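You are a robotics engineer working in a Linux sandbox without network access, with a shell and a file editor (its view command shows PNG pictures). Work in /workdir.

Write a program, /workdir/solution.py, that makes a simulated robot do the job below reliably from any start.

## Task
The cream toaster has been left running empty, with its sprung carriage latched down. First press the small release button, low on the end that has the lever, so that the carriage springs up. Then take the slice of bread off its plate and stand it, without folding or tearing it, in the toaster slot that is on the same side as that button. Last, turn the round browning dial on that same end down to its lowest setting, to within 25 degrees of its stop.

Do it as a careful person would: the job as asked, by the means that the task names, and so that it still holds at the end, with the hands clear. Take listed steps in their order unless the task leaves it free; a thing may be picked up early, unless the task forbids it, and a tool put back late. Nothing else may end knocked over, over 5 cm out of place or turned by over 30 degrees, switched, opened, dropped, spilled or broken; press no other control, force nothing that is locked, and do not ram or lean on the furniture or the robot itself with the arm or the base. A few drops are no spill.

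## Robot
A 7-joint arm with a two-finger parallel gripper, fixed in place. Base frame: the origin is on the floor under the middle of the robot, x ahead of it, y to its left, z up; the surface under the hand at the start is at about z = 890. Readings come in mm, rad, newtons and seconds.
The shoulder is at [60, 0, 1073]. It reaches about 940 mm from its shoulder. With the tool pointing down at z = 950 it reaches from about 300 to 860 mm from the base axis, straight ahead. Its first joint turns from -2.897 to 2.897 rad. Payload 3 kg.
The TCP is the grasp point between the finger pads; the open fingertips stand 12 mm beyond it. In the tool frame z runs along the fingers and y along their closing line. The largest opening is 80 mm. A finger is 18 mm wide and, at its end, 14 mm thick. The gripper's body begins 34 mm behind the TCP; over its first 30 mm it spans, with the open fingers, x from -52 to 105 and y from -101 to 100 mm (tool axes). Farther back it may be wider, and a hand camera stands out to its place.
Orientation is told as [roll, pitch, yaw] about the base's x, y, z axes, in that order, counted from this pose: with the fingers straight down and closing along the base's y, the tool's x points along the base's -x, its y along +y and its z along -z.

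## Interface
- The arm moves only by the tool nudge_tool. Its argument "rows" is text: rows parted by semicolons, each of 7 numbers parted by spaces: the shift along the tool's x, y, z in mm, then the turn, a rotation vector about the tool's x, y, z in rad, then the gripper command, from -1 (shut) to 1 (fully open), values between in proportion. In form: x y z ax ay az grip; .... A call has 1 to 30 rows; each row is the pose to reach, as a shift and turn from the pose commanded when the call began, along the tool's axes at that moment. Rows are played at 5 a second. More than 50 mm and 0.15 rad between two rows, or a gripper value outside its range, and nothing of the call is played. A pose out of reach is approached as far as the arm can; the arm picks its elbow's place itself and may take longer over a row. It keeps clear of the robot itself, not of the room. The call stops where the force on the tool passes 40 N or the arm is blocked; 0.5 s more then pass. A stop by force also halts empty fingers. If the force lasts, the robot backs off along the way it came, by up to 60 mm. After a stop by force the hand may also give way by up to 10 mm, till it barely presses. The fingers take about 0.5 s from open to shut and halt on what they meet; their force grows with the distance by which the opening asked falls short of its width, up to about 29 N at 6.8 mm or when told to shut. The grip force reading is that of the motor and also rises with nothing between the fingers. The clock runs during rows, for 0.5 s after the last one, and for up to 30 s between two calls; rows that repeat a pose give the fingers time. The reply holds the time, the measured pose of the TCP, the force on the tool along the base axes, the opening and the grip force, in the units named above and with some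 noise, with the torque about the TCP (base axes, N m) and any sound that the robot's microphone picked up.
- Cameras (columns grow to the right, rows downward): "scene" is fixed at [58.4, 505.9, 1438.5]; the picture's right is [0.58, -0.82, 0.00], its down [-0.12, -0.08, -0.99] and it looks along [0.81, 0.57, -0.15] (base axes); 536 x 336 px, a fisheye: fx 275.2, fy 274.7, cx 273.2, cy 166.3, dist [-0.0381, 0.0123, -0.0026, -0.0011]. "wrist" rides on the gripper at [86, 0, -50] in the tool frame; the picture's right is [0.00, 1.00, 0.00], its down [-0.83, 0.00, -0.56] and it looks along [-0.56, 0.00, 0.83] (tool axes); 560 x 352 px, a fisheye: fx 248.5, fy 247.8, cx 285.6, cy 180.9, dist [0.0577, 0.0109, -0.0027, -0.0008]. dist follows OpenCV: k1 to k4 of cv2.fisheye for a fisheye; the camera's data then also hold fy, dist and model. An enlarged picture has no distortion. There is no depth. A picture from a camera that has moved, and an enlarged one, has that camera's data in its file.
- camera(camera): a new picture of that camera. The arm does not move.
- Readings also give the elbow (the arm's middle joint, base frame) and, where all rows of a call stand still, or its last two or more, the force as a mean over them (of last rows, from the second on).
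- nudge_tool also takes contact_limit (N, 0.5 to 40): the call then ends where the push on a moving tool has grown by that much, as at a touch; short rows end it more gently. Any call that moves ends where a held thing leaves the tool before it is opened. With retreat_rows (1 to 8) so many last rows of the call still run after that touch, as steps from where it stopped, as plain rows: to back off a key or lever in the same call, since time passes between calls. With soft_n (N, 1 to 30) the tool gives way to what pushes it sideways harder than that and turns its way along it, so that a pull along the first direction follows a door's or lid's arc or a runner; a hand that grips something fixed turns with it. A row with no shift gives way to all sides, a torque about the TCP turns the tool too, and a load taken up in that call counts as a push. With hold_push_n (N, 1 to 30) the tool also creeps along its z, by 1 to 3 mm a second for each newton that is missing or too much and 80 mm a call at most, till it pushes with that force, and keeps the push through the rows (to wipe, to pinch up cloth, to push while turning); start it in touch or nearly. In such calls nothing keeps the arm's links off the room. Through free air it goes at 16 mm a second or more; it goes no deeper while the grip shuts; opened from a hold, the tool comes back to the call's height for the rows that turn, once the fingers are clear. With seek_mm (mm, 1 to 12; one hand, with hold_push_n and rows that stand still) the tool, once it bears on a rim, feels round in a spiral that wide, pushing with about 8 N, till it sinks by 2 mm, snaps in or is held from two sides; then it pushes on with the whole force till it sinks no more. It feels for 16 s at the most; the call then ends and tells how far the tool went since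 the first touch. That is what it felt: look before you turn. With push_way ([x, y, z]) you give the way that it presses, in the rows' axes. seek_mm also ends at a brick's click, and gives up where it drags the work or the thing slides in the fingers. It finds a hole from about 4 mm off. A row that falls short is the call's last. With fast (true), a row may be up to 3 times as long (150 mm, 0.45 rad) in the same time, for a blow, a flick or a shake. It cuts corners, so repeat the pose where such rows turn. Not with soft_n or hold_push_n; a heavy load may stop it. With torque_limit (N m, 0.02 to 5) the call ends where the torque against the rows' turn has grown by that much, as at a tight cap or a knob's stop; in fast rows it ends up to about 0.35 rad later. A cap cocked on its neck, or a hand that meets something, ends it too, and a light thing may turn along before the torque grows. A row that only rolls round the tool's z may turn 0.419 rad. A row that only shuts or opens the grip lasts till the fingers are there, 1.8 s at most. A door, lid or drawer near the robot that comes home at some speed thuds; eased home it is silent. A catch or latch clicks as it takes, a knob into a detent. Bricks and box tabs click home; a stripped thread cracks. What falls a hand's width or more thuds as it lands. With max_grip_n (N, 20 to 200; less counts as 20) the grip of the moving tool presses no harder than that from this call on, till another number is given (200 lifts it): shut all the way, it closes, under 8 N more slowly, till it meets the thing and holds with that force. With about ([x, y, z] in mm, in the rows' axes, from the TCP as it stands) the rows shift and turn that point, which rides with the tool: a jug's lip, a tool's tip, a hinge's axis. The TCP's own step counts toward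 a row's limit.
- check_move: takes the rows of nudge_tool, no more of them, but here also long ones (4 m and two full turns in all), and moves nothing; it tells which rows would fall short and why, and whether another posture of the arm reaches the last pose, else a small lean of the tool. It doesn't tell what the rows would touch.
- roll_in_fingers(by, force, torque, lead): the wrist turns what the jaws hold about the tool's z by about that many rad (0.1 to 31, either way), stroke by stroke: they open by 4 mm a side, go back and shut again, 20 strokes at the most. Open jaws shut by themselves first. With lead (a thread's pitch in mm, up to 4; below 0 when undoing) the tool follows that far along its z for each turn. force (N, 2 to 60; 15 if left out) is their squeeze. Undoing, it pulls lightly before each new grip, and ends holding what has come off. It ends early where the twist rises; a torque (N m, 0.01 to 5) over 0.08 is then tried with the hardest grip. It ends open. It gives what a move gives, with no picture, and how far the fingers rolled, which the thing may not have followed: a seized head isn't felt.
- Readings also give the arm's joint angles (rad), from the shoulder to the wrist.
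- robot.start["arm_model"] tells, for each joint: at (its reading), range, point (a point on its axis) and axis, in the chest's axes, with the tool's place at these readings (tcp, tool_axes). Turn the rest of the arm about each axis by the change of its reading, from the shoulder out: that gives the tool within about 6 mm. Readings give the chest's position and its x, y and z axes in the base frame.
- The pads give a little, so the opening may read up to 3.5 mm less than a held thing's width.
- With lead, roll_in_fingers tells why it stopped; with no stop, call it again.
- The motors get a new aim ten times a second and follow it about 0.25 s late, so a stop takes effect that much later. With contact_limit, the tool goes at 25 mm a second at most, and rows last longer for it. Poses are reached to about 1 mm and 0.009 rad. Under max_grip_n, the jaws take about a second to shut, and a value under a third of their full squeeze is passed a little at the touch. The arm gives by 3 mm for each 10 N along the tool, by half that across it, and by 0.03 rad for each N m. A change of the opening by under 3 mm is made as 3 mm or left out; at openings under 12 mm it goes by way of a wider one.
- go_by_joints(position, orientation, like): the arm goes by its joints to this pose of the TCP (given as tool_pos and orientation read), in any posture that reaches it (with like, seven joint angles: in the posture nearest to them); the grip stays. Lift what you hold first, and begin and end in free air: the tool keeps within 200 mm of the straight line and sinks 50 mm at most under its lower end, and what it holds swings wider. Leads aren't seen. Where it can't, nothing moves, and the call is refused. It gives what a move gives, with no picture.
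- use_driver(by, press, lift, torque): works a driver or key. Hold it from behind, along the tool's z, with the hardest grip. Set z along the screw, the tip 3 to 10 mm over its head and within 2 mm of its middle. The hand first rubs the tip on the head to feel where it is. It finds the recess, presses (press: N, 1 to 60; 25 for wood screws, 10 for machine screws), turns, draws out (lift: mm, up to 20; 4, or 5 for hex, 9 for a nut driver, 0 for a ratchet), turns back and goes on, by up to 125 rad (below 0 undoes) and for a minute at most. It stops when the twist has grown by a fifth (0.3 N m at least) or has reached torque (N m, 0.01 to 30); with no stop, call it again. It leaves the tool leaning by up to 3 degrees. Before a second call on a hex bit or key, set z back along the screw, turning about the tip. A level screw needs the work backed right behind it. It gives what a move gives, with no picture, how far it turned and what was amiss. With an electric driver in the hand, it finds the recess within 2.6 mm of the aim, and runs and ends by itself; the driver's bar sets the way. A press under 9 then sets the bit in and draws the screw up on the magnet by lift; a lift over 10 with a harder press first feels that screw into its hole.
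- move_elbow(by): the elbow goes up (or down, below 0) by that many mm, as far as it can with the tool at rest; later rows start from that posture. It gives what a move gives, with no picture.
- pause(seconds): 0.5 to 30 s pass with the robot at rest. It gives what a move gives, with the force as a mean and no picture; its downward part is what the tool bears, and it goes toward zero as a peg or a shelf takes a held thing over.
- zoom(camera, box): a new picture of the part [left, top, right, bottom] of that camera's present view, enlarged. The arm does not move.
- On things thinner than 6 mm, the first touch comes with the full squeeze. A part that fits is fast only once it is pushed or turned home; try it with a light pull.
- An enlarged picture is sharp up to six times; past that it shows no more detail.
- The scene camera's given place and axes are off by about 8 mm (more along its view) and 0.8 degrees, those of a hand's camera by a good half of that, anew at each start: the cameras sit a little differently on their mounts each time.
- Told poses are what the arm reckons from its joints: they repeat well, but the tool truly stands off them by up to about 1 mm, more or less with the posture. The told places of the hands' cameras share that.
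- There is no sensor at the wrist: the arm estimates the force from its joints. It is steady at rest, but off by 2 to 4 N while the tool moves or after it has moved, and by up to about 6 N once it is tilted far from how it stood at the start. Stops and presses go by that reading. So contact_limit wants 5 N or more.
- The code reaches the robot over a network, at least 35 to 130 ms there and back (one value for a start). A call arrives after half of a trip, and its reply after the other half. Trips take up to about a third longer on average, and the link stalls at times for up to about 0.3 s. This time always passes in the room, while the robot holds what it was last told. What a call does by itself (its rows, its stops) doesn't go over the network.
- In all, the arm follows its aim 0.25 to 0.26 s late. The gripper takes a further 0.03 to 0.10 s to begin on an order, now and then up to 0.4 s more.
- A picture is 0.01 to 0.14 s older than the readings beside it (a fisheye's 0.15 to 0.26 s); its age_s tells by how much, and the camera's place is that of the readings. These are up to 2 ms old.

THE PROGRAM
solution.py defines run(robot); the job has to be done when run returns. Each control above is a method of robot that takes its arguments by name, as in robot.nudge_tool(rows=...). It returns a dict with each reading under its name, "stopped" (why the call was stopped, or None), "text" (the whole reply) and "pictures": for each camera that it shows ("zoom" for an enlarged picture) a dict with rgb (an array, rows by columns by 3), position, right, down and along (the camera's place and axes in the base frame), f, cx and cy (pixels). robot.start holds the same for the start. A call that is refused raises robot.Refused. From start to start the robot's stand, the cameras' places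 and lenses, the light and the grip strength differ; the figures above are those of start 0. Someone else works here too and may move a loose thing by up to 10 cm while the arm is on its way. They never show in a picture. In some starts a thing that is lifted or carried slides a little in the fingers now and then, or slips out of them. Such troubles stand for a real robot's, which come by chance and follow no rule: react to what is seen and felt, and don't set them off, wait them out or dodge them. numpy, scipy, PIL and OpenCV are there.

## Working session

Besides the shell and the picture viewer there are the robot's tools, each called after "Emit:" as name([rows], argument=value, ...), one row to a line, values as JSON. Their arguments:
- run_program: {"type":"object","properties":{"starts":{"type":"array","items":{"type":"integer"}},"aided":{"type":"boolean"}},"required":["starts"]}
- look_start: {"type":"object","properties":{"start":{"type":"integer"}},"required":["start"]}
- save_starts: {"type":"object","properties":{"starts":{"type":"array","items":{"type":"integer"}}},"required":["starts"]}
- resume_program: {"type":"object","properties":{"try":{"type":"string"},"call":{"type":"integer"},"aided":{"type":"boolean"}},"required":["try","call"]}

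Start 0 reads:
time: 0.0
tool_pos: [359.0, 426.9, 1169.0]
orientation: [0.0, 0.0, 0.0]
force: [0.0, 0.0, 0.0]
wrist_torque: [0.0, 0.0, 0.0]
grip_width: 79.9
grip_force: 0.0
joint angles: [0.939, -0.129, 0.019, 1.963, 0.002, 1.307, 0.958]
elbow: [82.9, 33.9, 1396.9]
chest position: [-0.0, 0.1, 1072.9]
chest axes: [[1.0, 0.0, 0.0], [0.0, 1.0, 0.0], [0.0, 0.0, 1.0]]
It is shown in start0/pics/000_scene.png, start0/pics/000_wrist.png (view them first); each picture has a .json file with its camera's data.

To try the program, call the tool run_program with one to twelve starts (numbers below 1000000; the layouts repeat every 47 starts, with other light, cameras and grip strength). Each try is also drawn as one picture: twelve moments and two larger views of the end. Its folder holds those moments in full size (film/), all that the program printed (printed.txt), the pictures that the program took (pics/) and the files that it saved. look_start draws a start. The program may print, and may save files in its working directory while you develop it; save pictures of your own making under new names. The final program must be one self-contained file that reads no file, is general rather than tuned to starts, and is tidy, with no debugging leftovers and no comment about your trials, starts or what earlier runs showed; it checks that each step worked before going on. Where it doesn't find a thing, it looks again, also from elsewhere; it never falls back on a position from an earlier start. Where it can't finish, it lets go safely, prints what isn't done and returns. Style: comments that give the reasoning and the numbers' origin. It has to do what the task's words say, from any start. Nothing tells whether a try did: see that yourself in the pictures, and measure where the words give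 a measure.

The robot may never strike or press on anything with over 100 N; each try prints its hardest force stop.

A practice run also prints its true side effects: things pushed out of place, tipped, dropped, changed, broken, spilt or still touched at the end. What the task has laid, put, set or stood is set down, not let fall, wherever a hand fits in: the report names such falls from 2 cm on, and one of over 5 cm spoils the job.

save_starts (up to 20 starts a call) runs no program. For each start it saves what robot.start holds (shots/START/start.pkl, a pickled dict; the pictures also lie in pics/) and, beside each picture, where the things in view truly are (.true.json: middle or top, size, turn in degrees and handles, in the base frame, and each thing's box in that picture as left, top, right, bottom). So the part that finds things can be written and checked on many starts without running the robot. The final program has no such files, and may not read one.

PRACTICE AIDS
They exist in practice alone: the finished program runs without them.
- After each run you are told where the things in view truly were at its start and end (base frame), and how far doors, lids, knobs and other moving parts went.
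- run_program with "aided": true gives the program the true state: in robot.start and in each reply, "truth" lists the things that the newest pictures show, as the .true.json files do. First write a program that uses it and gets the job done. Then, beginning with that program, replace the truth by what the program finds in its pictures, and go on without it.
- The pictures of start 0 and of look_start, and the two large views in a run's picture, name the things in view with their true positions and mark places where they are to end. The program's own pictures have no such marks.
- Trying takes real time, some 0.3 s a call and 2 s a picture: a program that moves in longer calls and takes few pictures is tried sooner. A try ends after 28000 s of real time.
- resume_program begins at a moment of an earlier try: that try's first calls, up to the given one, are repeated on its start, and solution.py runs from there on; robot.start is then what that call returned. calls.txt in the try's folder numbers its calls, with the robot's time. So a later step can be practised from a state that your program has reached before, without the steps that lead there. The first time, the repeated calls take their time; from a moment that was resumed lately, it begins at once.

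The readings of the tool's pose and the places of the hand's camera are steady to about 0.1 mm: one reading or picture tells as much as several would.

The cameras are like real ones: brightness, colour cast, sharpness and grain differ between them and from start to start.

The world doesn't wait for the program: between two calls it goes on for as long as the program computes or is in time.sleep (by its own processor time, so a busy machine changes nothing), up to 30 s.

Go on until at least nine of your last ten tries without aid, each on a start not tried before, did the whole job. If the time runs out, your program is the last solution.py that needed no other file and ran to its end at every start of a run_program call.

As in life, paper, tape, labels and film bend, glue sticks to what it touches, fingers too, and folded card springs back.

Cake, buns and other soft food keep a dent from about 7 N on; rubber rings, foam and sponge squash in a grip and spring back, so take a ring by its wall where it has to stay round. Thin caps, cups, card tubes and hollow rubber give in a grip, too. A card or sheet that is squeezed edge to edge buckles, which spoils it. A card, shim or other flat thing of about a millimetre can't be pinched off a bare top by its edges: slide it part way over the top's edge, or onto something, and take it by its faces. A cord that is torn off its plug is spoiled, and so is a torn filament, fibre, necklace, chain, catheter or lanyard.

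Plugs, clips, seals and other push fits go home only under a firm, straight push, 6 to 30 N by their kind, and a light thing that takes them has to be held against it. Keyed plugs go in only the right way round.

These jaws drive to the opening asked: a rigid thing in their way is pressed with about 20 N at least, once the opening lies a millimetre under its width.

```bash
cd /workdir; ls -laR . | head -50; cat start0/pics/*.json; nproc; python3 -V; python3 -c "import cv2, scipy, numpy; print(cv2.__version__, scipy.__version__, numpy.__version__)"
```

```text
.:
total 16
drwxr-xr-x  4 agent agent 4096 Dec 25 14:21 .
drwxr-xr-x 22 root  root  4096 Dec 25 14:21 ..
drwxr-xr-x  2 agent agent 4096 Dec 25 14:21 pics
drwxr-xr-x  3 agent agent 4096 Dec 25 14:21 start0

./pics:
total 8
drwxr-xr-x 2 agent agent 4096 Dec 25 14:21 .
drwxr-xr-x 4 agent agent 4096 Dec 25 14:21 ..

./start0:
total 12
drwxr-xr-x 3 agent agent 4096 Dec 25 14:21 .
drwxr-xr-x 4 agent agent 4096 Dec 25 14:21 ..
drwxr-xr-x 2 agent agent 4096 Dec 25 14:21 pics

./start0/pics:
total 512
drwxr-xr-x 2 agent agent   4096 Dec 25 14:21 .
drwxr-xr-x 3 agent agent   4096 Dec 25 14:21 ..
-rw-r--r-- 1 agent agent    273 Jan  1  1970 000_scene.json
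-rw-r--r-- 1 agent agent 239358 Jan  1  1970 000_scene.png
-rw-r--r-- 1 agent agent    271 Jan  1  1970 000_wrist.json
-rw-r--r-- 1 agent agent 263836 Jan  1  1970 000_wrist.png
{"position": [58.4, 505.9, 1438.5], "right": [0.5774, -0.8165, 0.0], "down": [-0.1184, -0.0838, -0.9894], "along": [0.8078, 0.5713, -0.1451], "f": 275.2, "cx": 273.2, "cy": 166.3, "fy": 274.7, "dist": [-0.0381, 0.0123, -0.0026, -0.0011], "model": "fisheye", "age_s": 0.246}{"position": [272.4, 427.6, 1220.4], "right": [0.0013, 1.0, -0.0002], "down": [0.8267, -0.001, 0.5627], "along": [0.5627, -0.0008, -0.8267], "f": 248.5, "cx": 285.6, "cy": 180.9, "fy": 247.8, "dist": [0.0577, 0.0109, -0.0027, -0.0008], "model": "fisheye", "age_s": 0.186}2
Python 3.13.15
4.12.0 1.16.1 2.3.5
```

View /workdir/start0/pics/000_scene.png

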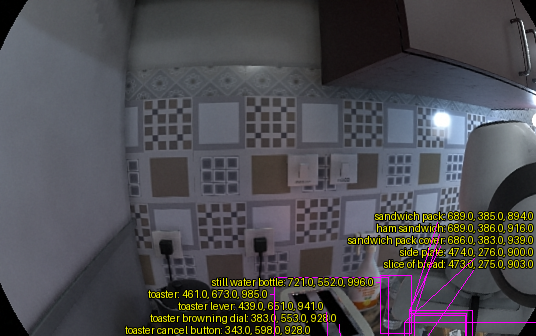

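View /workdir/start0/pics/000_wrist.png

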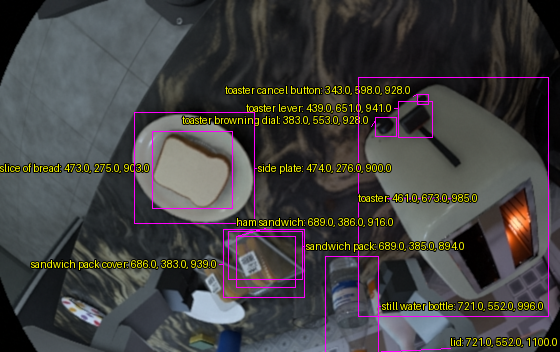

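Emit:
save_starts(starts=[0,1,2,3,4,5,6,7,8,9,10,11,12,13,14,15,16,17,18,19])

```text
shots/0: start.pkl, pics/000_scene.true.json, pics/000_wrist.true.json
shots/1: start.pkl, pics/000_scene.true.json, pics/000_wrist.true.json
shots/2: start.pkl, pics/000_scene.true.json, pics/000_wrist.true.json
shots/3: start.pkl, pics/000_scene.true.json, pics/000_wrist.true.json
shots/4: start.pkl, pics/000_scene.true.json, pics/000_wrist.true.json
shots/5: start.pkl, pics/000_scene.true.json, pics/000_wrist.true.json
shots/6: start.pkl, pics/000_scene.true.json, pics/000_wrist.true.json
shots/7: start.pkl, pics/000_scene.true.json, pics/000_wrist.true.json
shots/8: start.pkl, pics/000_scene.true.json, pics/000_wrist.true.json
shots/9: start.pkl, pics/000_scene.true.json, pics/000_wrist.true.json
shots/10: start.pkl, pics/000_scene.true.json, pics/000_wrist.true.json
shots/11: start.pkl, pics/000_scene.true.json, pics/000_wrist.true.json
shots/12: start.pkl, pics/000_scene.true.json, pics/000_wrist.true.json
shots/13: start.pkl, pics/000_scene.true.json, pics/000_wrist.true.json
shots/14: start.pkl, pics/000_scene.true.json, pics/000_wrist.true.json
shots/15: start.pkl, pics/000_scene.true.json, pics/000_wrist.true.json
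shots/16: start.pkl, pics/000_scene.true.json, pics/000_wrist.true.json
shots/17: start.pkl, pics/000_scene.true.json, pics/000_wrist.true.json
shots/18: start.pkl, pics/000_scene.true.json, pics/000_wrist.true.json
shots/19: start.pkl, pics/000_scene.true.json, pics/000_wrist.true.json
```

Emit:
look_start(start=1)

```text
time: 0.0
tool_pos: [268.7, 263.9, 1219.7]
orientation: [0.002, 0.0, 0.0]
force: [0.0, 0.0, 0.0]
wrist_torque: [0.0, 0.0, 0.0]
grip_width: 80.1
grip_force: 0.1
joint angles: [0.866, -0.698, 0.026, 2.332, 0.017, 1.508, 0.883]
elbow: [-32.9, -105.1, 1367.8]
chest position: [-0.1, 0.1, 1073.1]
chest axes: [[1.0, 0.0, 0.0], [0.0, 1.0, 0.0], [0.0, 0.0, 1.0]]
pictures: runs/002_start1/pics/000_scene.png, runs/002_start1/pics/000_wrist.png
```

```bash
cd /workdir; cat shots/0/pics/000_wrist.true.json; echo; cat shots/0/pics/000_scene.true.json; echo; python3 -c "
import pickle
d=pickle.load(open('shots/0/start.pkl','rb'))
for k,v in d.items():
    if k=='pictures':
        for c,p in v.items(): print(c,{a:(b.shape if a=='rgb' else b) for a,b in p.items()})
    else: print(k,v)
"; ls shots/0/pics
```

```text
{"time_s": 0.0, "things": [{"name": "toaster cancel button", "centre": [343.0, 598.0, 928.0], "handles": [[342.0, 596.0, 928.0]], "moves": "slides", "axis": [0.71, 0.71, 0.0], "now": -0.0, "shut_open": [0.0, 2.0], "box": [417, 94, 428, 104]}, {"name": "slice of bread", "centre": [473.0, 275.0, 903.0], "corners": [[540.0, 286.0, 900.0], [460.0, 342.0, 903.0], [408.0, 254.0, 907.0], [484.0, 207.0, 899.0]], "top_z": 909.0, "box": [152, 131, 232, 208]}, {"name": "toaster browning dial", "centre": [383.0, 553.0, 928.0], "handles": [[382.0, 552.0, 928.0]], "moves": "turns", "axis": [0.71, 0.71, 0.0], "pivot": [387.0, 557.0, 928.0], "now": 100.0, "shut_open":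 [0.0, 250.0], "box": [375, 117, 396, 136]}, {"name": "toaster lever", "centre": [439.0, 651.0, 941.0], "handles": [[355.0, 567.0, 978.0]], "moves": "slides", "axis": [0.0, 0.0, -1.0], "now": 75.2, "shut_open": [0.0, 76.0], "box": [398, 101, 432, 137]}, {"name": "toaster", "centre": [461.0, 673.0, 985.0], "size": [170.0, 270.0, 190.0], "yaw": -45.0, "tilt": 0, "foot_top_z": [890.0, 1080.0], "box": [358, 77, 548, 316]}, {"name": "side plate", "centre": [474.0, 276.0, 900.0], "size": [200.0, 197.0, 20.0], "yaw": -45.0, "tilt": 0, "foot_top_z": [890.0, 910.0], "box": [134, 112, 254, 223]}, {"name": "lid", "centre": [721.0, 552.0, 1100.0], "size": [32.0, 32.0, 13.0], "yaw": -45.0, "tilt": 0, "foot_top_z": [1093.0, 1106.0], "box": [349, 352, 370, 365]}, {"name": "sandwich pack cover", "centre": [686.0, 383.0, 939.0], "size": [76.0, 176.0, 80.0], "yaw": -51.0, "tilt": 0, "foot_top_z": [899.0, 979.0], "box": [223, 229, 304, 297]}, {"name": "ham sandwich", "centre": [689.0, 386.0, 916.0], "corners": [[723.0, 443.0, 900.0], [624.0, 364.0, 899.0], [655.0, 326.0, 899.0], [753.0, 406.0, 899.0]], "top_z": 955.0, "box": [236, 236, 295, 287]}, {"name": "still water bottle", "centre": [721.0, 552.0, 996.0], "size": [64.0, 64.0, 213.0], "yaw": -45.0, "tilt": 0, "foot_top_z": [890.0, 1103.0], "box": [325, 256, 378, 357]}, {"name": "sandwich pack", "centre": [689.0, 385.0, 894.0], "size": [70.0, 162.0, 9.0], "yaw": -51.0, "tilt": 0, "foot_top_z": [890.0, 899.0], "box": [228, 231, 302, 279]}]}
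{"time_s": 0.0, "things": [{"name": "toaster cancel button", "centre": [343.0, 598.0, 928.0], "handles": [[342.0, 596.0, 928.0]], "moves": "slides", "axis": [0.71, 0.71, 0.0], "now": -0.0, "shut_open": [0.0, 2.0], "box": [317, 403, 325, 409]}, {"name": "slice of bread", "centre": [473.0, 275.0, 903.0], "corners": [[540.0, 286.0, 900.0], [460.0, 342.0, 903.0], [408.0, 254.0, 907.0], [484.0, 207.0, 899.0]], "top_z": 909.0, "box": [421, 345, 526, 440]}, {"name": "toaster browning dial", "centre": [383.0, 553.0, 928.0], "handles": [[382.0, 552.0, 928.0]], "moves": "turns", "axis": [0.71, 0.71, 0.0], "pivot": [387.0, 557.0, 928.0], "now": 100.0, "shut_open": [0.0, 250.0], "box": [343, 394, 359, 405]}, {"name": "toaster lever", "centre": [439.0, 651.0, 941.0], "handles": [[355.0, 567.0, 978.0]], "moves": "slides", "axis": [0.0, 0.0, -1.0], "now": 75.2, "shut_open": [0.0, 76.0], "box": [330, 388, 353, 403]}, {"name": "toaster", "centre": [461.0, 673.0, 985.0], "size": [170.0, 270.0, 190.0], "yaw": -45.0, "tilt": 0, "foot_top_z": [890.0, 1080.0], "box": [274, 277, 388, 414]}, {"name": "side plate", "centre": [474.0, 276.0, 900.0], "size": [200.0, 197.0, 20.0], "yaw": -45.0, "tilt": 0, "foot_top_z": [890.0, 910.0], "box": [404, 322, 545, 446]}, {"name": "lid", "centre": [721.0, 552.0, 1100.0], "size": [32.0, 32.0, 13.0], "yaw": -45.0, "tilt": 0, "foot_top_z": [1093.0, 1106.0]}, {"name": "sandwich pack cover", "centre": [686.0, 383.0, 939.0], "size": [76.0, 176.0, 80.0], "yaw": -51.0, "tilt": 0, "foot_top_z": [899.0, 979.0], "box": [409, 310, 472, 371]}, {"name": "ham sandwich", "centre": [689.0, 386.0, 916.0], "corners": [[723.0, 443.0, 900.0], [624.0, 364.0, 899.0], [655.0, 326.0, 899.0], [753.0, 406.0, 899.0]], "top_z": 955.0, "box": [414, 315, 465, 365]}, {"name": "still water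 bottle", "centre": [721.0, 552.0, 996.0], "size": [64.0, 64.0, 213.0], "yaw": -45.0, "tilt": 0, "foot_top_z": [890.0, 1103.0], "box": [380, 275, 411, 333]}, {"name": "sandwich pack", "centre": [689.0, 385.0, 894.0], "size": [70.0, 162.0, 9.0], "yaw": -51.0, "tilt": 0, "foot_top_z": [890.0, 899.0], "box": [409, 313, 466, 372]}]}
stopped None
text time: 0.0
tool_pos: [359.0, 426.9, 1169.0]
orientation: [0.0, 0.0, 0.0]
force: [0.0, 0.0, 0.0]
wrist_torque: [0.0, 0.0, 0.0]
grip_width: 79.9
grip_force: 0.0
joint angles: [0.939, -0.129, 0.019, 1.963, 0.002, 1.307, 0.958]
elbow: [82.9, 33.9, 1396.9]
chest position: [-0.0, 0.1, 1072.9]
chest axes: [[1.0, 0.0, 0.0], [0.0, 1.0, 0.0], [0.0, 0.0, 1.0]]
time 0.0
tool_pos [359.0, 426.9, 1169.0]
orientation [0.0, 0.0, 0.0]
force [0.0, 0.0, 0.0]
wrist_torque [0.0, 0.0, 0.0]
grip_width 79.9
grip_force 0.0
joint angles [0.939, -0.129, 0.019, 1.963, 0.002, 1.307, 0.958]
elbow [82.9, 33.9, 1396.9]
chest position [-0.0, 0.1, 1072.9]
chest axes [[1.0, 0.0, 0.0], [0.0, 1.0, 0.0], [0.0, 0.0, 1.0]]
scene {'position': array([  58.4,  505.9, 1438.5]), 'right': array([ 0.5774, -0.8165,  0.    ]), 'down': array([-0.1184, -0.0838, -0.9894]), 'along': array([ 0.8078,  0.5713, -0.1451]), 'f': 275.2, 'cx': 273.2, 'cy': 166.3, 'fy': 274.7, 'dist': array([-0.0381,  0.0123, -0.0026, -0.0011]), 'model': 'fisheye', 'age_s': 0.246, 'rgb': (336, 536, 3)}
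wrist {'position': array([ 272.4,  427.6, 1220.4]), 'right': array([ 1.3e-03,  1.0e+00, -2.0e-04]), 'down': array([ 0.8267, -0.001 ,  0.5627]), 'along': array([ 5.627e-01, -8.000e-04, -8.267e-01]), 'f': 248.5, 'cx': 285.6, 'cy': 180.9, 'fy': 247.8, 'dist': array([ 0.0577,  0.0109, -0.0027, -0.0008]), 'model': 'fisheye', 'age_s': 0.186, 'rgb': (352, 560, 3)}
arm_model {'at': [0.93934, -0.12933, 0.0192, 1.96419, 0.00244, 1.30708, 0.95766], 'range': [[-2.86234, 2.86234], [-1.72788, 1.72788], [-2.86234, 2.86234], [0.10472, 3.03687], [-2.86234, 2.86234], [-0.57596, 3.12414], [-3.64774, 2.07694]], 'point': [[60.0, 0.0, 0.0], [60.0, 0.0, 0.0], [35.9, -32.9, 313.4], [83.0, 34.1, 324.0], [308.5, 355.0, 303.4], [308.5, 355.0, 303.4], [359.1, 426.9, 196.3]], 'axis': [[0.0, 0.0, 1.0], [-0.8072, 0.5903, 0.0], [-0.0761, -0.1041, 0.9917], [-0.8183, 0.5748, -0.0025], [0.5554, 0.7895, -0.2611], [-0.8179, 0.5754, -0.0001], [-0.0002, -0.0005, -1.0]], 'slides': [False, False, False, False, False, False, False], 'tcp': [359.1, 426.9, 96.3], 'tool_axes': [[-1.0, -0.0001, 0.0002], [-0.0001, 1.0, -0.0005], [-0.0002, -0.0005, -1.0]]}
000_scene.json
000_scene.png
000_scene.true.json
000_wrist.json
000_wrist.png
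000_wrist.true.json
```

Emit:
save_starts(starts=[20,21,22,23,24,25,26,27,28,29,30,31,32,33,34,35,36,37,38,39])

```text
shots/20: start.pkl, pics/000_scene.true.json, pics/000_wrist.true.json
shots/21: start.pkl, pics/000_scene.true.json, pics/000_wrist.true.json
shots/22: start.pkl, pics/000_scene.true.json, pics/000_wrist.true.json
shots/23: start.pkl, pics/000_scene.true.json, pics/000_wrist.true.json
shots/24: start.pkl, pics/000_scene.true.json, pics/000_wrist.true.json
shots/25: start.pkl, pics/000_scene.true.json, pics/000_wrist.true.json
shots/26: start.pkl, pics/000_scene.true.json, pics/000_wrist.true.json
shots/27: start.pkl, pics/000_scene.true.json, pics/000_wrist.true.json
shots/28: start.pkl, pics/000_scene.true.json, pics/000_wrist.true.json
shots/29: start.pkl, pics/000_scene.true.json, pics/000_wrist.true.json
shots/30: start.pkl, pics/000_scene.true.json, pics/000_wrist.true.json
shots/31: start.pkl, pics/000_scene.true.json, pics/000_wrist.true.json
shots/32: start.pkl, pics/000_scene.true.json, pics/000_wrist.true.json
shots/33: start.pkl, pics/000_scene.true.json, pics/000_wrist.true.json
shots/34: start.pkl, pics/000_scene.true.json, pics/000_wrist.true.json
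shots/35: start.pkl, pics/000_scene.true.json, pics/000_wrist.true.json
shots/36: start.pkl, pics/000_scene.true.json, pics/000_wrist.true.json
shots/37: start.pkl, pics/000_scene.true.json, pics/000_wrist.true.json
shots/38: start.pkl, pics/000_scene.true.json, pics/000_wrist.true.json
shots/39: start.pkl, pics/000_scene.true.json, pics/000_wrist.true.json
```

Emit:
save_starts(starts=[40,41,42,43,44,45,46])

```text
shots/40: start.pkl, pics/000_scene.true.json, pics/000_wrist.true.json
shots/41: start.pkl, pics/000_scene.true.json, pics/000_wrist.true.json
shots/42: start.pkl, pics/000_scene.true.json, pics/000_wrist.true.json
shots/43: start.pkl, pics/000_scene.true.json, pics/000_wrist.true.json
shots/44: start.pkl, pics/000_scene.true.json, pics/000_wrist.true.json
shots/45: start.pkl, pics/000_scene.true.json, pics/000_wrist.true.json
shots/46: start.pkl, pics/000_scene.true.json, pics/000_wrist.true.json
```

```bash
cd /workdir; mkdir -p dev view; cat > dev/table.py <<'E'
import pickle, json, numpy as np
from PIL import Image, ImageDraw
for s in range(47):
    d=pickle.load(open(f'shots/{s}/start.pkl','rb'))
    T={}
    for c in ('scene','wrist'):
        for t in json.load(open(f'shots/{s}/pics/000_{c}.true.json'))['things']:
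            T.setdefault(t['name'],t)
    g=lambda n,k:T.get(n,{}).get(k)
    print(s,'tcp',d['tool_pos'],d['orientation'],'| toaster',g('toaster','centre'),g('toaster','size'),g('toaster','yaw'),'| btn',g('toaster cancel button','handles'),'dial',g('toaster browning dial','handles'),g('toaster browning dial','now'),'| bread',g('slice of bread','centre'),g('slice of bread','top_z'),'plate',g('side plate','centre'),g('side plate','size'))
    print('     ',[n for n in T if not n.startswith('toaster') and n not in('slice of bread','side plate')])
for k in range(4):
    im=Image.new('RGB',(560*3,352*4))
    for i in range(12):
        s=k*12+i
        if s>46:break
        d=pickle.load(open(f'shots/{s}/start.pkl','rb'))
        p=Image.fromarray(d['pictures']['wrist']['rgb']); ImageDraw.Draw(p).text((5,5),str(s),fill=(255,255,0))
        im.paste(p,(560*(i%3),352*(i//3)))
    im.save(f'view/wrist{k}.png')
E
python3 dev/table.py
```

```text
0 tcp [359.0, 426.9, 1169.0] [0.0, 0.0, 0.0] | toaster [461.0, 673.0, 985.0] [170.0, 270.0, 190.0] -45.0 | btn [[342.0, 596.0, 928.0]] dial [[382.0, 552.0, 928.0]] 100.0 | bread [473.0, 275.0, 903.0] 909.0 plate [474.0, 276.0, 900.0] [200.0, 197.0, 20.0]
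      ['lid', 'sandwich pack cover', 'ham sandwich', 'still water bottle', 'sandwich pack']
1 tcp [268.7, 263.9, 1219.7] [0.002, 0.0, 0.0] | toaster [390.0, 602.0, 985.0] [170.0, 270.0, 190.0] -45.0 | btn [[271.0, 526.0, 928.0]] dial [[312.0, 481.0, 928.0]] 100.0 | bread [403.0, 204.0, 903.0] 909.0 plate [403.0, 205.0, 900.0] [200.0, 197.0, 20.0]
      []
2 tcp [270.8, 348.5, 1238.2] [0.0, 0.0, 0.0] | toaster [496.0, 567.0, 985.0] [170.0, 270.0, 190.0] -45.0 | btn None dial [[418.0, 446.0, 928.0]] 100.0 | bread [509.0, 169.0, 903.0] 909.0 plate None None
      ['left toaster slot', 'dish paste tub']
3 tcp [36.8, 520.4, 1152.7] [0.0, 0.0, 0.0] | toaster None None None | btn None dial [[417.0, 517.0, 928.0]] 100.0 | bread [509.0, 240.0, 903.0] 909.0 plate None None
      ['dish paste tub', 'kettle switch']
4 tcp [252.9, 279.0, 1162.6] [0.0, 0.0, 0.0] | toaster [426.0, 638.0, 985.0] [170.0, 270.0, 190.0] -45.0 | btn [[307.0, 561.0, 928.0]] dial [[347.0, 517.0, 928.0]] 100.0 | bread [438.0, 240.0, 903.0] 909.0 plate [438.0, 240.0, 900.0] [200.0, 197.0, 20.0]
      []
5 tcp [337.4, 367.1, 1211.5] [0.0, 0.0, 0.002] | toaster [461.0, 603.0, 985.0] [170.0, 270.0, 190.0] -45.0 | btn [[342.0, 526.0, 928.0]] dial [[382.0, 481.0, 928.0]] 100.0 | bread [473.0, 204.0, 903.0] 909.0 plate [474.0, 205.0, 900.0] [200.0, 197.0, 20.0]
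      ['lid']
6 tcp [-74.8, 462.9, 1207.2] [0.0, 0.0, 0.0] | toaster None None None | btn None dial [[382.0, 552.0, 928.0]] 100.0 | bread [473.0, 275.0, 903.0] 909.0 plate None None
      ['dish paste tub']
7 tcp [18.8, 464.7, 1153.5] [-0.002, 0.002, 0.0] | toaster [390.0, 602.0, 985.0] [170.0, 270.0, 190.0] -45.0 | btn [[271.0, 526.0, 928.0]] dial [[312.0, 481.0, 928.0]] 100.0 | bread [403.0, 204.0, 903.0] 909.0 plate None None
      ['left toaster slot', 'dish paste tub', 'kettle switch']
8 tcp [359.0, 199.5, 1150.4] [0.0, 0.0, 0.0] | toaster [496.0, 567.0, 985.0] [170.0, 270.0, 190.0] -45.0 | btn [[377.0, 490.0, 928.0]] dial [[418.0, 446.0, 928.0]] 100.0 | bread [509.0, 169.0, 903.0] 909.0 plate [509.0, 170.0, 900.0] [200.0, 197.0, 20.0]
      ['sandwich pack cover', 'ham sandwich']
9 tcp [416.0, 284.0, 1222.5] [0.0, 0.0, 0.0] | toaster [496.0, 638.0, 985.0] [170.0, 270.0, 190.0] -45.0 | btn [[377.0, 561.0, 928.0]] dial [[418.0, 517.0, 928.0]] 100.0 | bread [509.0, 240.0, 903.0] 909.0 plate [509.0, 240.0, 900.0] [200.0, 197.0, 20.0]
      ['sandwich pack cover', 'lid', 'ham sandwich']
10 tcp [287.1, 480.3, 1149.5] [0.0, 0.002, 0.0] | toaster [426.0, 638.0, 985.0] [170.0, 270.0, 190.0] -45.0 | btn [[307.0, 561.0, 928.0]] dial [[347.0, 517.0, 928.0]] 100.0 | bread [438.0, 240.0, 903.0] 909.0 plate [438.0, 240.0, 900.0] [200.0, 197.0, 20.0]
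      ['left toaster slot', 'kettle switch', 'dish paste tub', 'lid', 'kettle', 'still water bottle', 'sandwich pack cover']
11 tcp [-11.4, 379.9, 1175.8] [-0.002, -0.002, 0.001] | toaster None None None | btn None dial [[382.0, 481.0, 928.0]] 100.0 | bread [473.0, 204.0, 903.0] 909.0 plate None None
      ['dish paste tub']
12 tcp [240.0, 505.3, 1185.4] [0.0, 0.0, 0.0] | toaster [461.0, 673.0, 985.0] [170.0, 270.0, 190.0] -45.0 | btn [[342.0, 597.0, 928.0]] dial [[382.0, 552.0, 928.0]] 100.0 | bread [473.0, 275.0, 903.0] 909.0 plate [474.0, 276.0, 900.0] [200.0, 197.0, 20.0]
      ['dish paste tub', 'kettle switch', 'kettle lid']
13 tcp [-35.1, 488.8, 1177.8] [0.0, 0.0, 0.002] | toaster None None None | btn None dial [[311.0, 481.0, 928.0]] 100.0 | bread [403.0, 204.0, 903.0] 909.0 plate None None
      ['dish paste tub', 'kettle switch']
14 tcp [336.7, 357.9, 1171.2] [0.0, 0.0, 0.002] | toaster [496.0, 567.0, 985.0] [170.0, 270.0, 190.0] -45.0 | btn [[377.0, 490.0, 928.0]] dial [[418.0, 446.0, 928.0]] 100.0 | bread [509.0, 169.0, 903.0] 909.0 plate [509.0, 170.0, 900.0] [200.0, 197.0, 20.0]
      ['dish paste tub', 'kettle switch', 'lid']
15 tcp [484.0, 273.9, 1199.0] [0.0, 0.0, 0.0] | toaster [496.0, 638.0, 985.0] [170.0, 270.0, 190.0] -45.0 | btn [[377.0, 561.0, 928.0]] dial [[418.0, 517.0, 928.0]] 100.0 | bread [509.0, 240.0, 903.0] 909.0 plate [509.0, 240.0, 900.0] [200.0, 197.0, 20.0]
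      ['left toaster slot', 'sandwich pack cover', 'lid', 'ham sandwich', 'sandwich pack', 'cheese sandwich', 'still water bottle']
16 tcp [210.5, 460.3, 1202.5] [0.0, 0.0, 0.002] | toaster [425.0, 638.0, 985.0] [170.0, 270.0, 190.0] -45.0 | btn [[306.0, 561.0, 928.0]] dial [[347.0, 517.0, 928.0]] 100.0 | bread [438.0, 240.0, 903.0] 909.0 plate [438.0, 241.0, 900.0] [200.0, 197.0, 20.0]
      ['dish paste tub', 'kettle switch', 'kettle lid']
17 tcp [11.8, 411.7, 1178.5] [0.0, 0.0, 0.0] | toaster None None None | btn None dial [[382.0, 481.0, 928.0]] 100.0 | bread [473.0, 204.0, 903.0] 909.0 plate None None
      ['dish paste tub']
18 tcp [275.7, 403.0, 1174.1] [0.0, 0.0, 0.002] | toaster [461.0, 673.0, 985.0] [170.0, 270.0, 190.0] -45.0 | btn [[342.0, 597.0, 928.0]] dial [[382.0, 552.0, 928.0]] 100.0 | bread [473.0, 275.0, 903.0] 909.0 plate [474.0, 276.0, 900.0] [200.0, 197.0, 20.0]
      []
19 tcp [-13.5, 396.0, 1216.8] [-0.002, 0.0, 0.002] | toaster None None None | btn [[271.0, 526.0, 928.0]] dial [[311.0, 481.0, 928.0]] 100.0 | bread [403.0, 204.0, 903.0] 909.0 plate None None
      ['dish paste tub']
20 tcp [359.8, 317.2, 1247.0] [-0.002, 0.0, 0.0] | toaster [496.0, 567.0, 985.0] [170.0, 270.0, 190.0] -45.0 | btn [[377.0, 490.0, 928.0]] dial [[418.0, 446.0, 928.0]] 100.0 | bread [509.0, 169.0, 903.0] 909.0 plate [509.0, 170.0, 900.0] [200.0, 197.0, 20.0]
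      ['lid']
21 tcp [161.7, 513.6, 1148.1] [0.0, 0.0, 0.0] | toaster [496.0, 638.0, 985.0] [170.0, 270.0, 190.0] -45.0 | btn [[377.0, 561.0, 928.0]] dial [[417.0, 517.0, 928.0]] 100.0 | bread [509.0, 240.0, 903.0] 909.0 plate None None
      ['left toaster slot', 'dish paste tub', 'kettle switch', 'kettle lid']
22 tcp [-61.9, 498.4, 1246.6] [0.0, 0.0, 0.002] | toaster None None None | btn None dial [[347.0, 517.0, 928.0]] 100.0 | bread [438.0, 240.0, 903.0] 909.0 plate None None
      ['dish paste tub']
23 tcp [128.3, 537.1, 1160.9] [0.002, 0.0, 0.001] | toaster [461.0, 603.0, 985.0] [170.0, 270.0, 190.0] -45.0 | btn None dial [[382.0, 481.0, 928.0]] 100.0 | bread [473.0, 204.0, 903.0] 909.0 plate None None
      ['dish paste tub', 'kettle switch', 'kettle lid', 'kettle']
24 tcp [249.5, 501.0, 1171.3] [0.0, 0.0, 0.0] | toaster [461.0, 673.0, 985.0] [170.0, 270.0, 190.0] -45.0 | btn [[342.0, 597.0, 928.0]] dial [[382.0, 552.0, 928.0]] 100.0 | bread [473.0, 275.0, 903.0] 909.0 plate [474.0, 276.0, 900.0] [200.0, 197.0, 20.0]
      ['dish paste tub', 'kettle switch', 'kettle lid']
25 tcp [459.4, 268.0, 1194.7] [0.0, 0.0, 0.0] | toaster [390.0, 602.0, 985.0] [170.0, 270.0, 190.0] -45.0 | btn None dial [[312.0, 481.0, 928.0]] 100.0 | bread [403.0, 204.0, 903.0] 909.0 plate [403.0, 205.0, 900.0] [200.0, 197.0, 20.0]
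      ['left toaster slot', 'lid', 'sandwich pack cover', 'ham sandwich', 'sandwich pack', 'still water bottle', 'cheese sandwich', 'tumbler', 'spray bottle trigger']
26 tcp [306.0, 402.9, 1152.7] [0.0, 0.0, 0.0] | toaster [496.0, 567.0, 985.0] [170.0, 270.0, 190.0] -45.0 | btn [[377.0, 490.0, 928.0]] dial [[418.0, 446.0, 928.0]] 100.0 | bread [509.0, 169.0, 903.0] 909.0 plate [509.0, 170.0, 900.0] [200.0, 197.0, 20.0]
      ['dish paste tub', 'kettle switch', 'kettle lid', 'kettle']
27 tcp [72.3, 539.2, 1145.9] [0.0, 0.0, 0.002] | toaster None None None | btn None dial [[417.0, 517.0, 928.0]] 100.0 | bread [509.0, 240.0, 903.0] 909.0 plate None None
      ['dish paste tub', 'kettle switch']
28 tcp [247.0, 387.9, 1209.6] [0.0, 0.0, 0.0] | toaster [426.0, 638.0, 985.0] [170.0, 270.0, 190.0] -45.0 | btn [[307.0, 561.0, 928.0]] dial [[347.0, 517.0, 928.0]] 100.0 | bread [438.0, 240.0, 903.0] 909.0 plate [438.0, 240.0, 900.0] [200.0, 197.0, 20.0]
      []
29 tcp [208.3, 437.7, 1213.1] [0.002, 0.002, 0.0] | toaster [461.0, 602.0, 985.0] [170.0, 270.0, 190.0] -45.0 | btn [[342.0, 526.0, 928.0]] dial [[382.0, 481.0, 928.0]] 100.0 | bread [473.0, 204.0, 903.0] 909.0 plate None None
      ['dish paste tub', 'kettle switch', 'kettle lid']
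30 tcp [288.5, 362.9, 1203.9] [0.0, 0.0, 0.0] | toaster [461.0, 673.0, 985.0] [170.0, 270.0, 190.0] -45.0 | btn [[342.0, 596.0, 928.0]] dial [[382.0, 552.0, 928.0]] 100.0 | bread [473.0, 275.0, 903.0] 909.0 plate [474.0, 276.0, 900.0] [200.0, 197.0, 20.0]
      []
31 tcp [330.5, 264.8, 1253.2] [0.002, 0.0, 0.0] | toaster [390.0, 602.0, 985.0] [170.0, 270.0, 190.0] -45.0 | btn [[271.0, 526.0, 928.0]] dial [[312.0, 481.0, 928.0]] 100.0 | bread [403.0, 204.0, 903.0] 909.0 plate [403.0, 205.0, 900.0] [200.0, 197.0, 20.0]
      ['left toaster slot', 'lid', 'sandwich pack cover', 'ham sandwich']
32 tcp [313.9, 217.0, 1191.5] [0.0, 0.0, 0.002] | toaster None None None | btn [[377.0, 490.0, 928.0]] dial [[418.0, 446.0, 928.0]] 100.0 | bread [509.0, 169.0, 903.0] 909.0 plate [509.0, 170.0, 900.0] [200.0, 197.0, 20.0]
      ['left toaster slot']
33 tcp [247.7, 440.1, 1244.2] [0.0, 0.0, 0.0] | toaster [496.0, 638.0, 985.0] [170.0, 270.0, 190.0] -45.0 | btn None dial [[417.0, 517.0, 928.0]] 100.0 | bread [509.0, 240.0, 903.0] 909.0 plate None None
      ['dish paste tub']
34 tcp [114.1, 395.1, 1240.2] [0.0, 0.0, 0.002] | toaster None None None | btn None dial [[347.0, 517.0, 928.0]] 100.0 | bread [438.0, 240.0, 903.0] 909.0 plate None None
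      ['dish paste tub']
35 tcp [366.4, 92.1, 1164.3] [-0.002, 0.002, 0.002] | toaster None None None | btn [[342.0, 526.0, 928.0]] dial [[382.0, 481.0, 928.0]] 100.0 | bread [473.0, 204.0, 903.0] 909.0 plate [474.0, 205.0, 900.0] [200.0, 197.0, 20.0]
      []
36 tcp [516.5, 43.5, 1213.8] [0.0, 0.0, 0.0] | toaster None None None | btn [[377.0, 490.0, 928.0]] dial [[418.0, 446.0, 928.0]] 100.0 | bread [509.0, 169.0, 903.0] 909.0 plate [509.0, 170.0, 900.0] [200.0, 197.0, 20.0]
      ['left toaster slot', 'sandwich pack cover', 'ham sandwich', 'cheese sandwich', 'sandwich pack']
37 tcp [456.5, 56.0, 1172.4] [0.0, 0.0, 0.002] | toaster None None None | btn [[377.0, 561.0, 928.0]] dial [[418.0, 517.0, 928.0]] 100.0 | bread [509.0, 240.0, 903.0] 909.0 plate [509.0, 240.0, 900.0] [200.0, 197.0, 20.0]
      ['left toaster slot']
38 tcp [398.7, 97.2, 1239.8] [0.0, 0.0, 0.002] | toaster None None None | btn [[306.0, 561.0, 928.0]] dial [[347.0, 517.0, 928.0]] 100.0 | bread [438.0, 240.0, 903.0] 909.0 plate [438.0, 241.0, 900.0] [200.0, 197.0, 20.0]
      []
39 tcp [269.4, 382.2, 1211.8] [-0.002, 0.0, 0.0] | toaster [461.0, 602.0, 985.0] [170.0, 270.0, 190.0] -45.0 | btn [[342.0, 526.0, 928.0]] dial [[382.0, 481.0, 928.0]] 100.0 | bread [473.0, 204.0, 903.0] 909.0 plate [474.0, 205.0, 900.0] [200.0, 197.0, 20.0]
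      ['dish paste tub']
40 tcp [366.0, 305.0, 1237.6] [0.0, 0.0, 0.0] | toaster [426.0, 638.0, 985.0] [170.0, 270.0, 190.0] -45.0 | btn [[307.0, 561.0, 928.0]] dial [[347.0, 517.0, 928.0]] 100.0 | bread [438.0, 240.0, 903.0] 909.0 plate [438.0, 240.0, 900.0] [200.0, 197.0, 20.0]
      ['lid', 'sandwich pack cover', 'ham sandwich']
41 tcp [23.2, 490.0, 1169.9] [0.0, 0.002, 0.0] | toaster None None None | btn None dial [[382.0, 481.0, 928.0]] 100.0 | bread [473.0, 204.0, 903.0] 909.0 plate None None
      ['dish paste tub', 'kettle switch']
42 tcp [384.0, 385.1, 1242.9] [0.0, 0.0, 0.0] | toaster [461.0, 602.0, 985.0] [170.0, 270.0, 190.0] -45.0 | btn [[342.0, 526.0, 928.0]] dial [[382.0, 481.0, 928.0]] 100.0 | bread [473.0, 204.0, 903.0] 909.0 plate [474.0, 205.0, 900.0] [200.0, 197.0, 20.0]
      ['lid', 'sandwich pack cover', 'still water bottle']
43 tcp [394.5, 197.3, 1244.7] [0.0, 0.0, 0.002] | toaster None None None | btn [[342.0, 526.0, 928.0]] dial [[382.0, 481.0, 928.0]] 100.0 | bread [473.0, 204.0, 903.0] 909.0 plate [474.0, 205.0, 900.0] [200.0, 197.0, 20.0]
      ['sandwich pack cover']
44 tcp [8.2, 485.0, 1194.5] [0.0, 0.0, 0.002] | toaster None None None | btn None dial [[382.0, 481.0, 928.0]] 100.0 | bread [473.0, 204.0, 903.0] 909.0 plate None None
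      ['left toaster slot', 'dish paste tub']
45 tcp [253.4, 407.4, 1190.3] [0.002, 0.002, 0.0] | toaster [461.0, 603.0, 985.0] [170.0, 270.0, 190.0] -45.0 | btn [[342.0, 526.0, 928.0]] dial [[382.0, 481.0, 928.0]] 100.0 | bread [473.0, 204.0, 903.0] 909.0 plate [474.0, 205.0, 900.0] [200.0, 197.0, 20.0]
      ['dish paste tub', 'kettle switch']
46 tcp [466.9, 171.4, 1146.5] [0.0, 0.0, 0.002] | toaster None None None | btn [[342.0, 526.0, 928.0]] dial [[382.0, 481.0, 928.0]] 100.0 | bread [473.0, 204.0, 903.0] 909.0 plate [474.0, 205.0, 900.0] [200.0, 197.0, 20.0]
      ['sandwich pack cover', 'ham sandwich', 'sandwich pack', 'cheese sandwich', 'lid', 'still water bottle']
```

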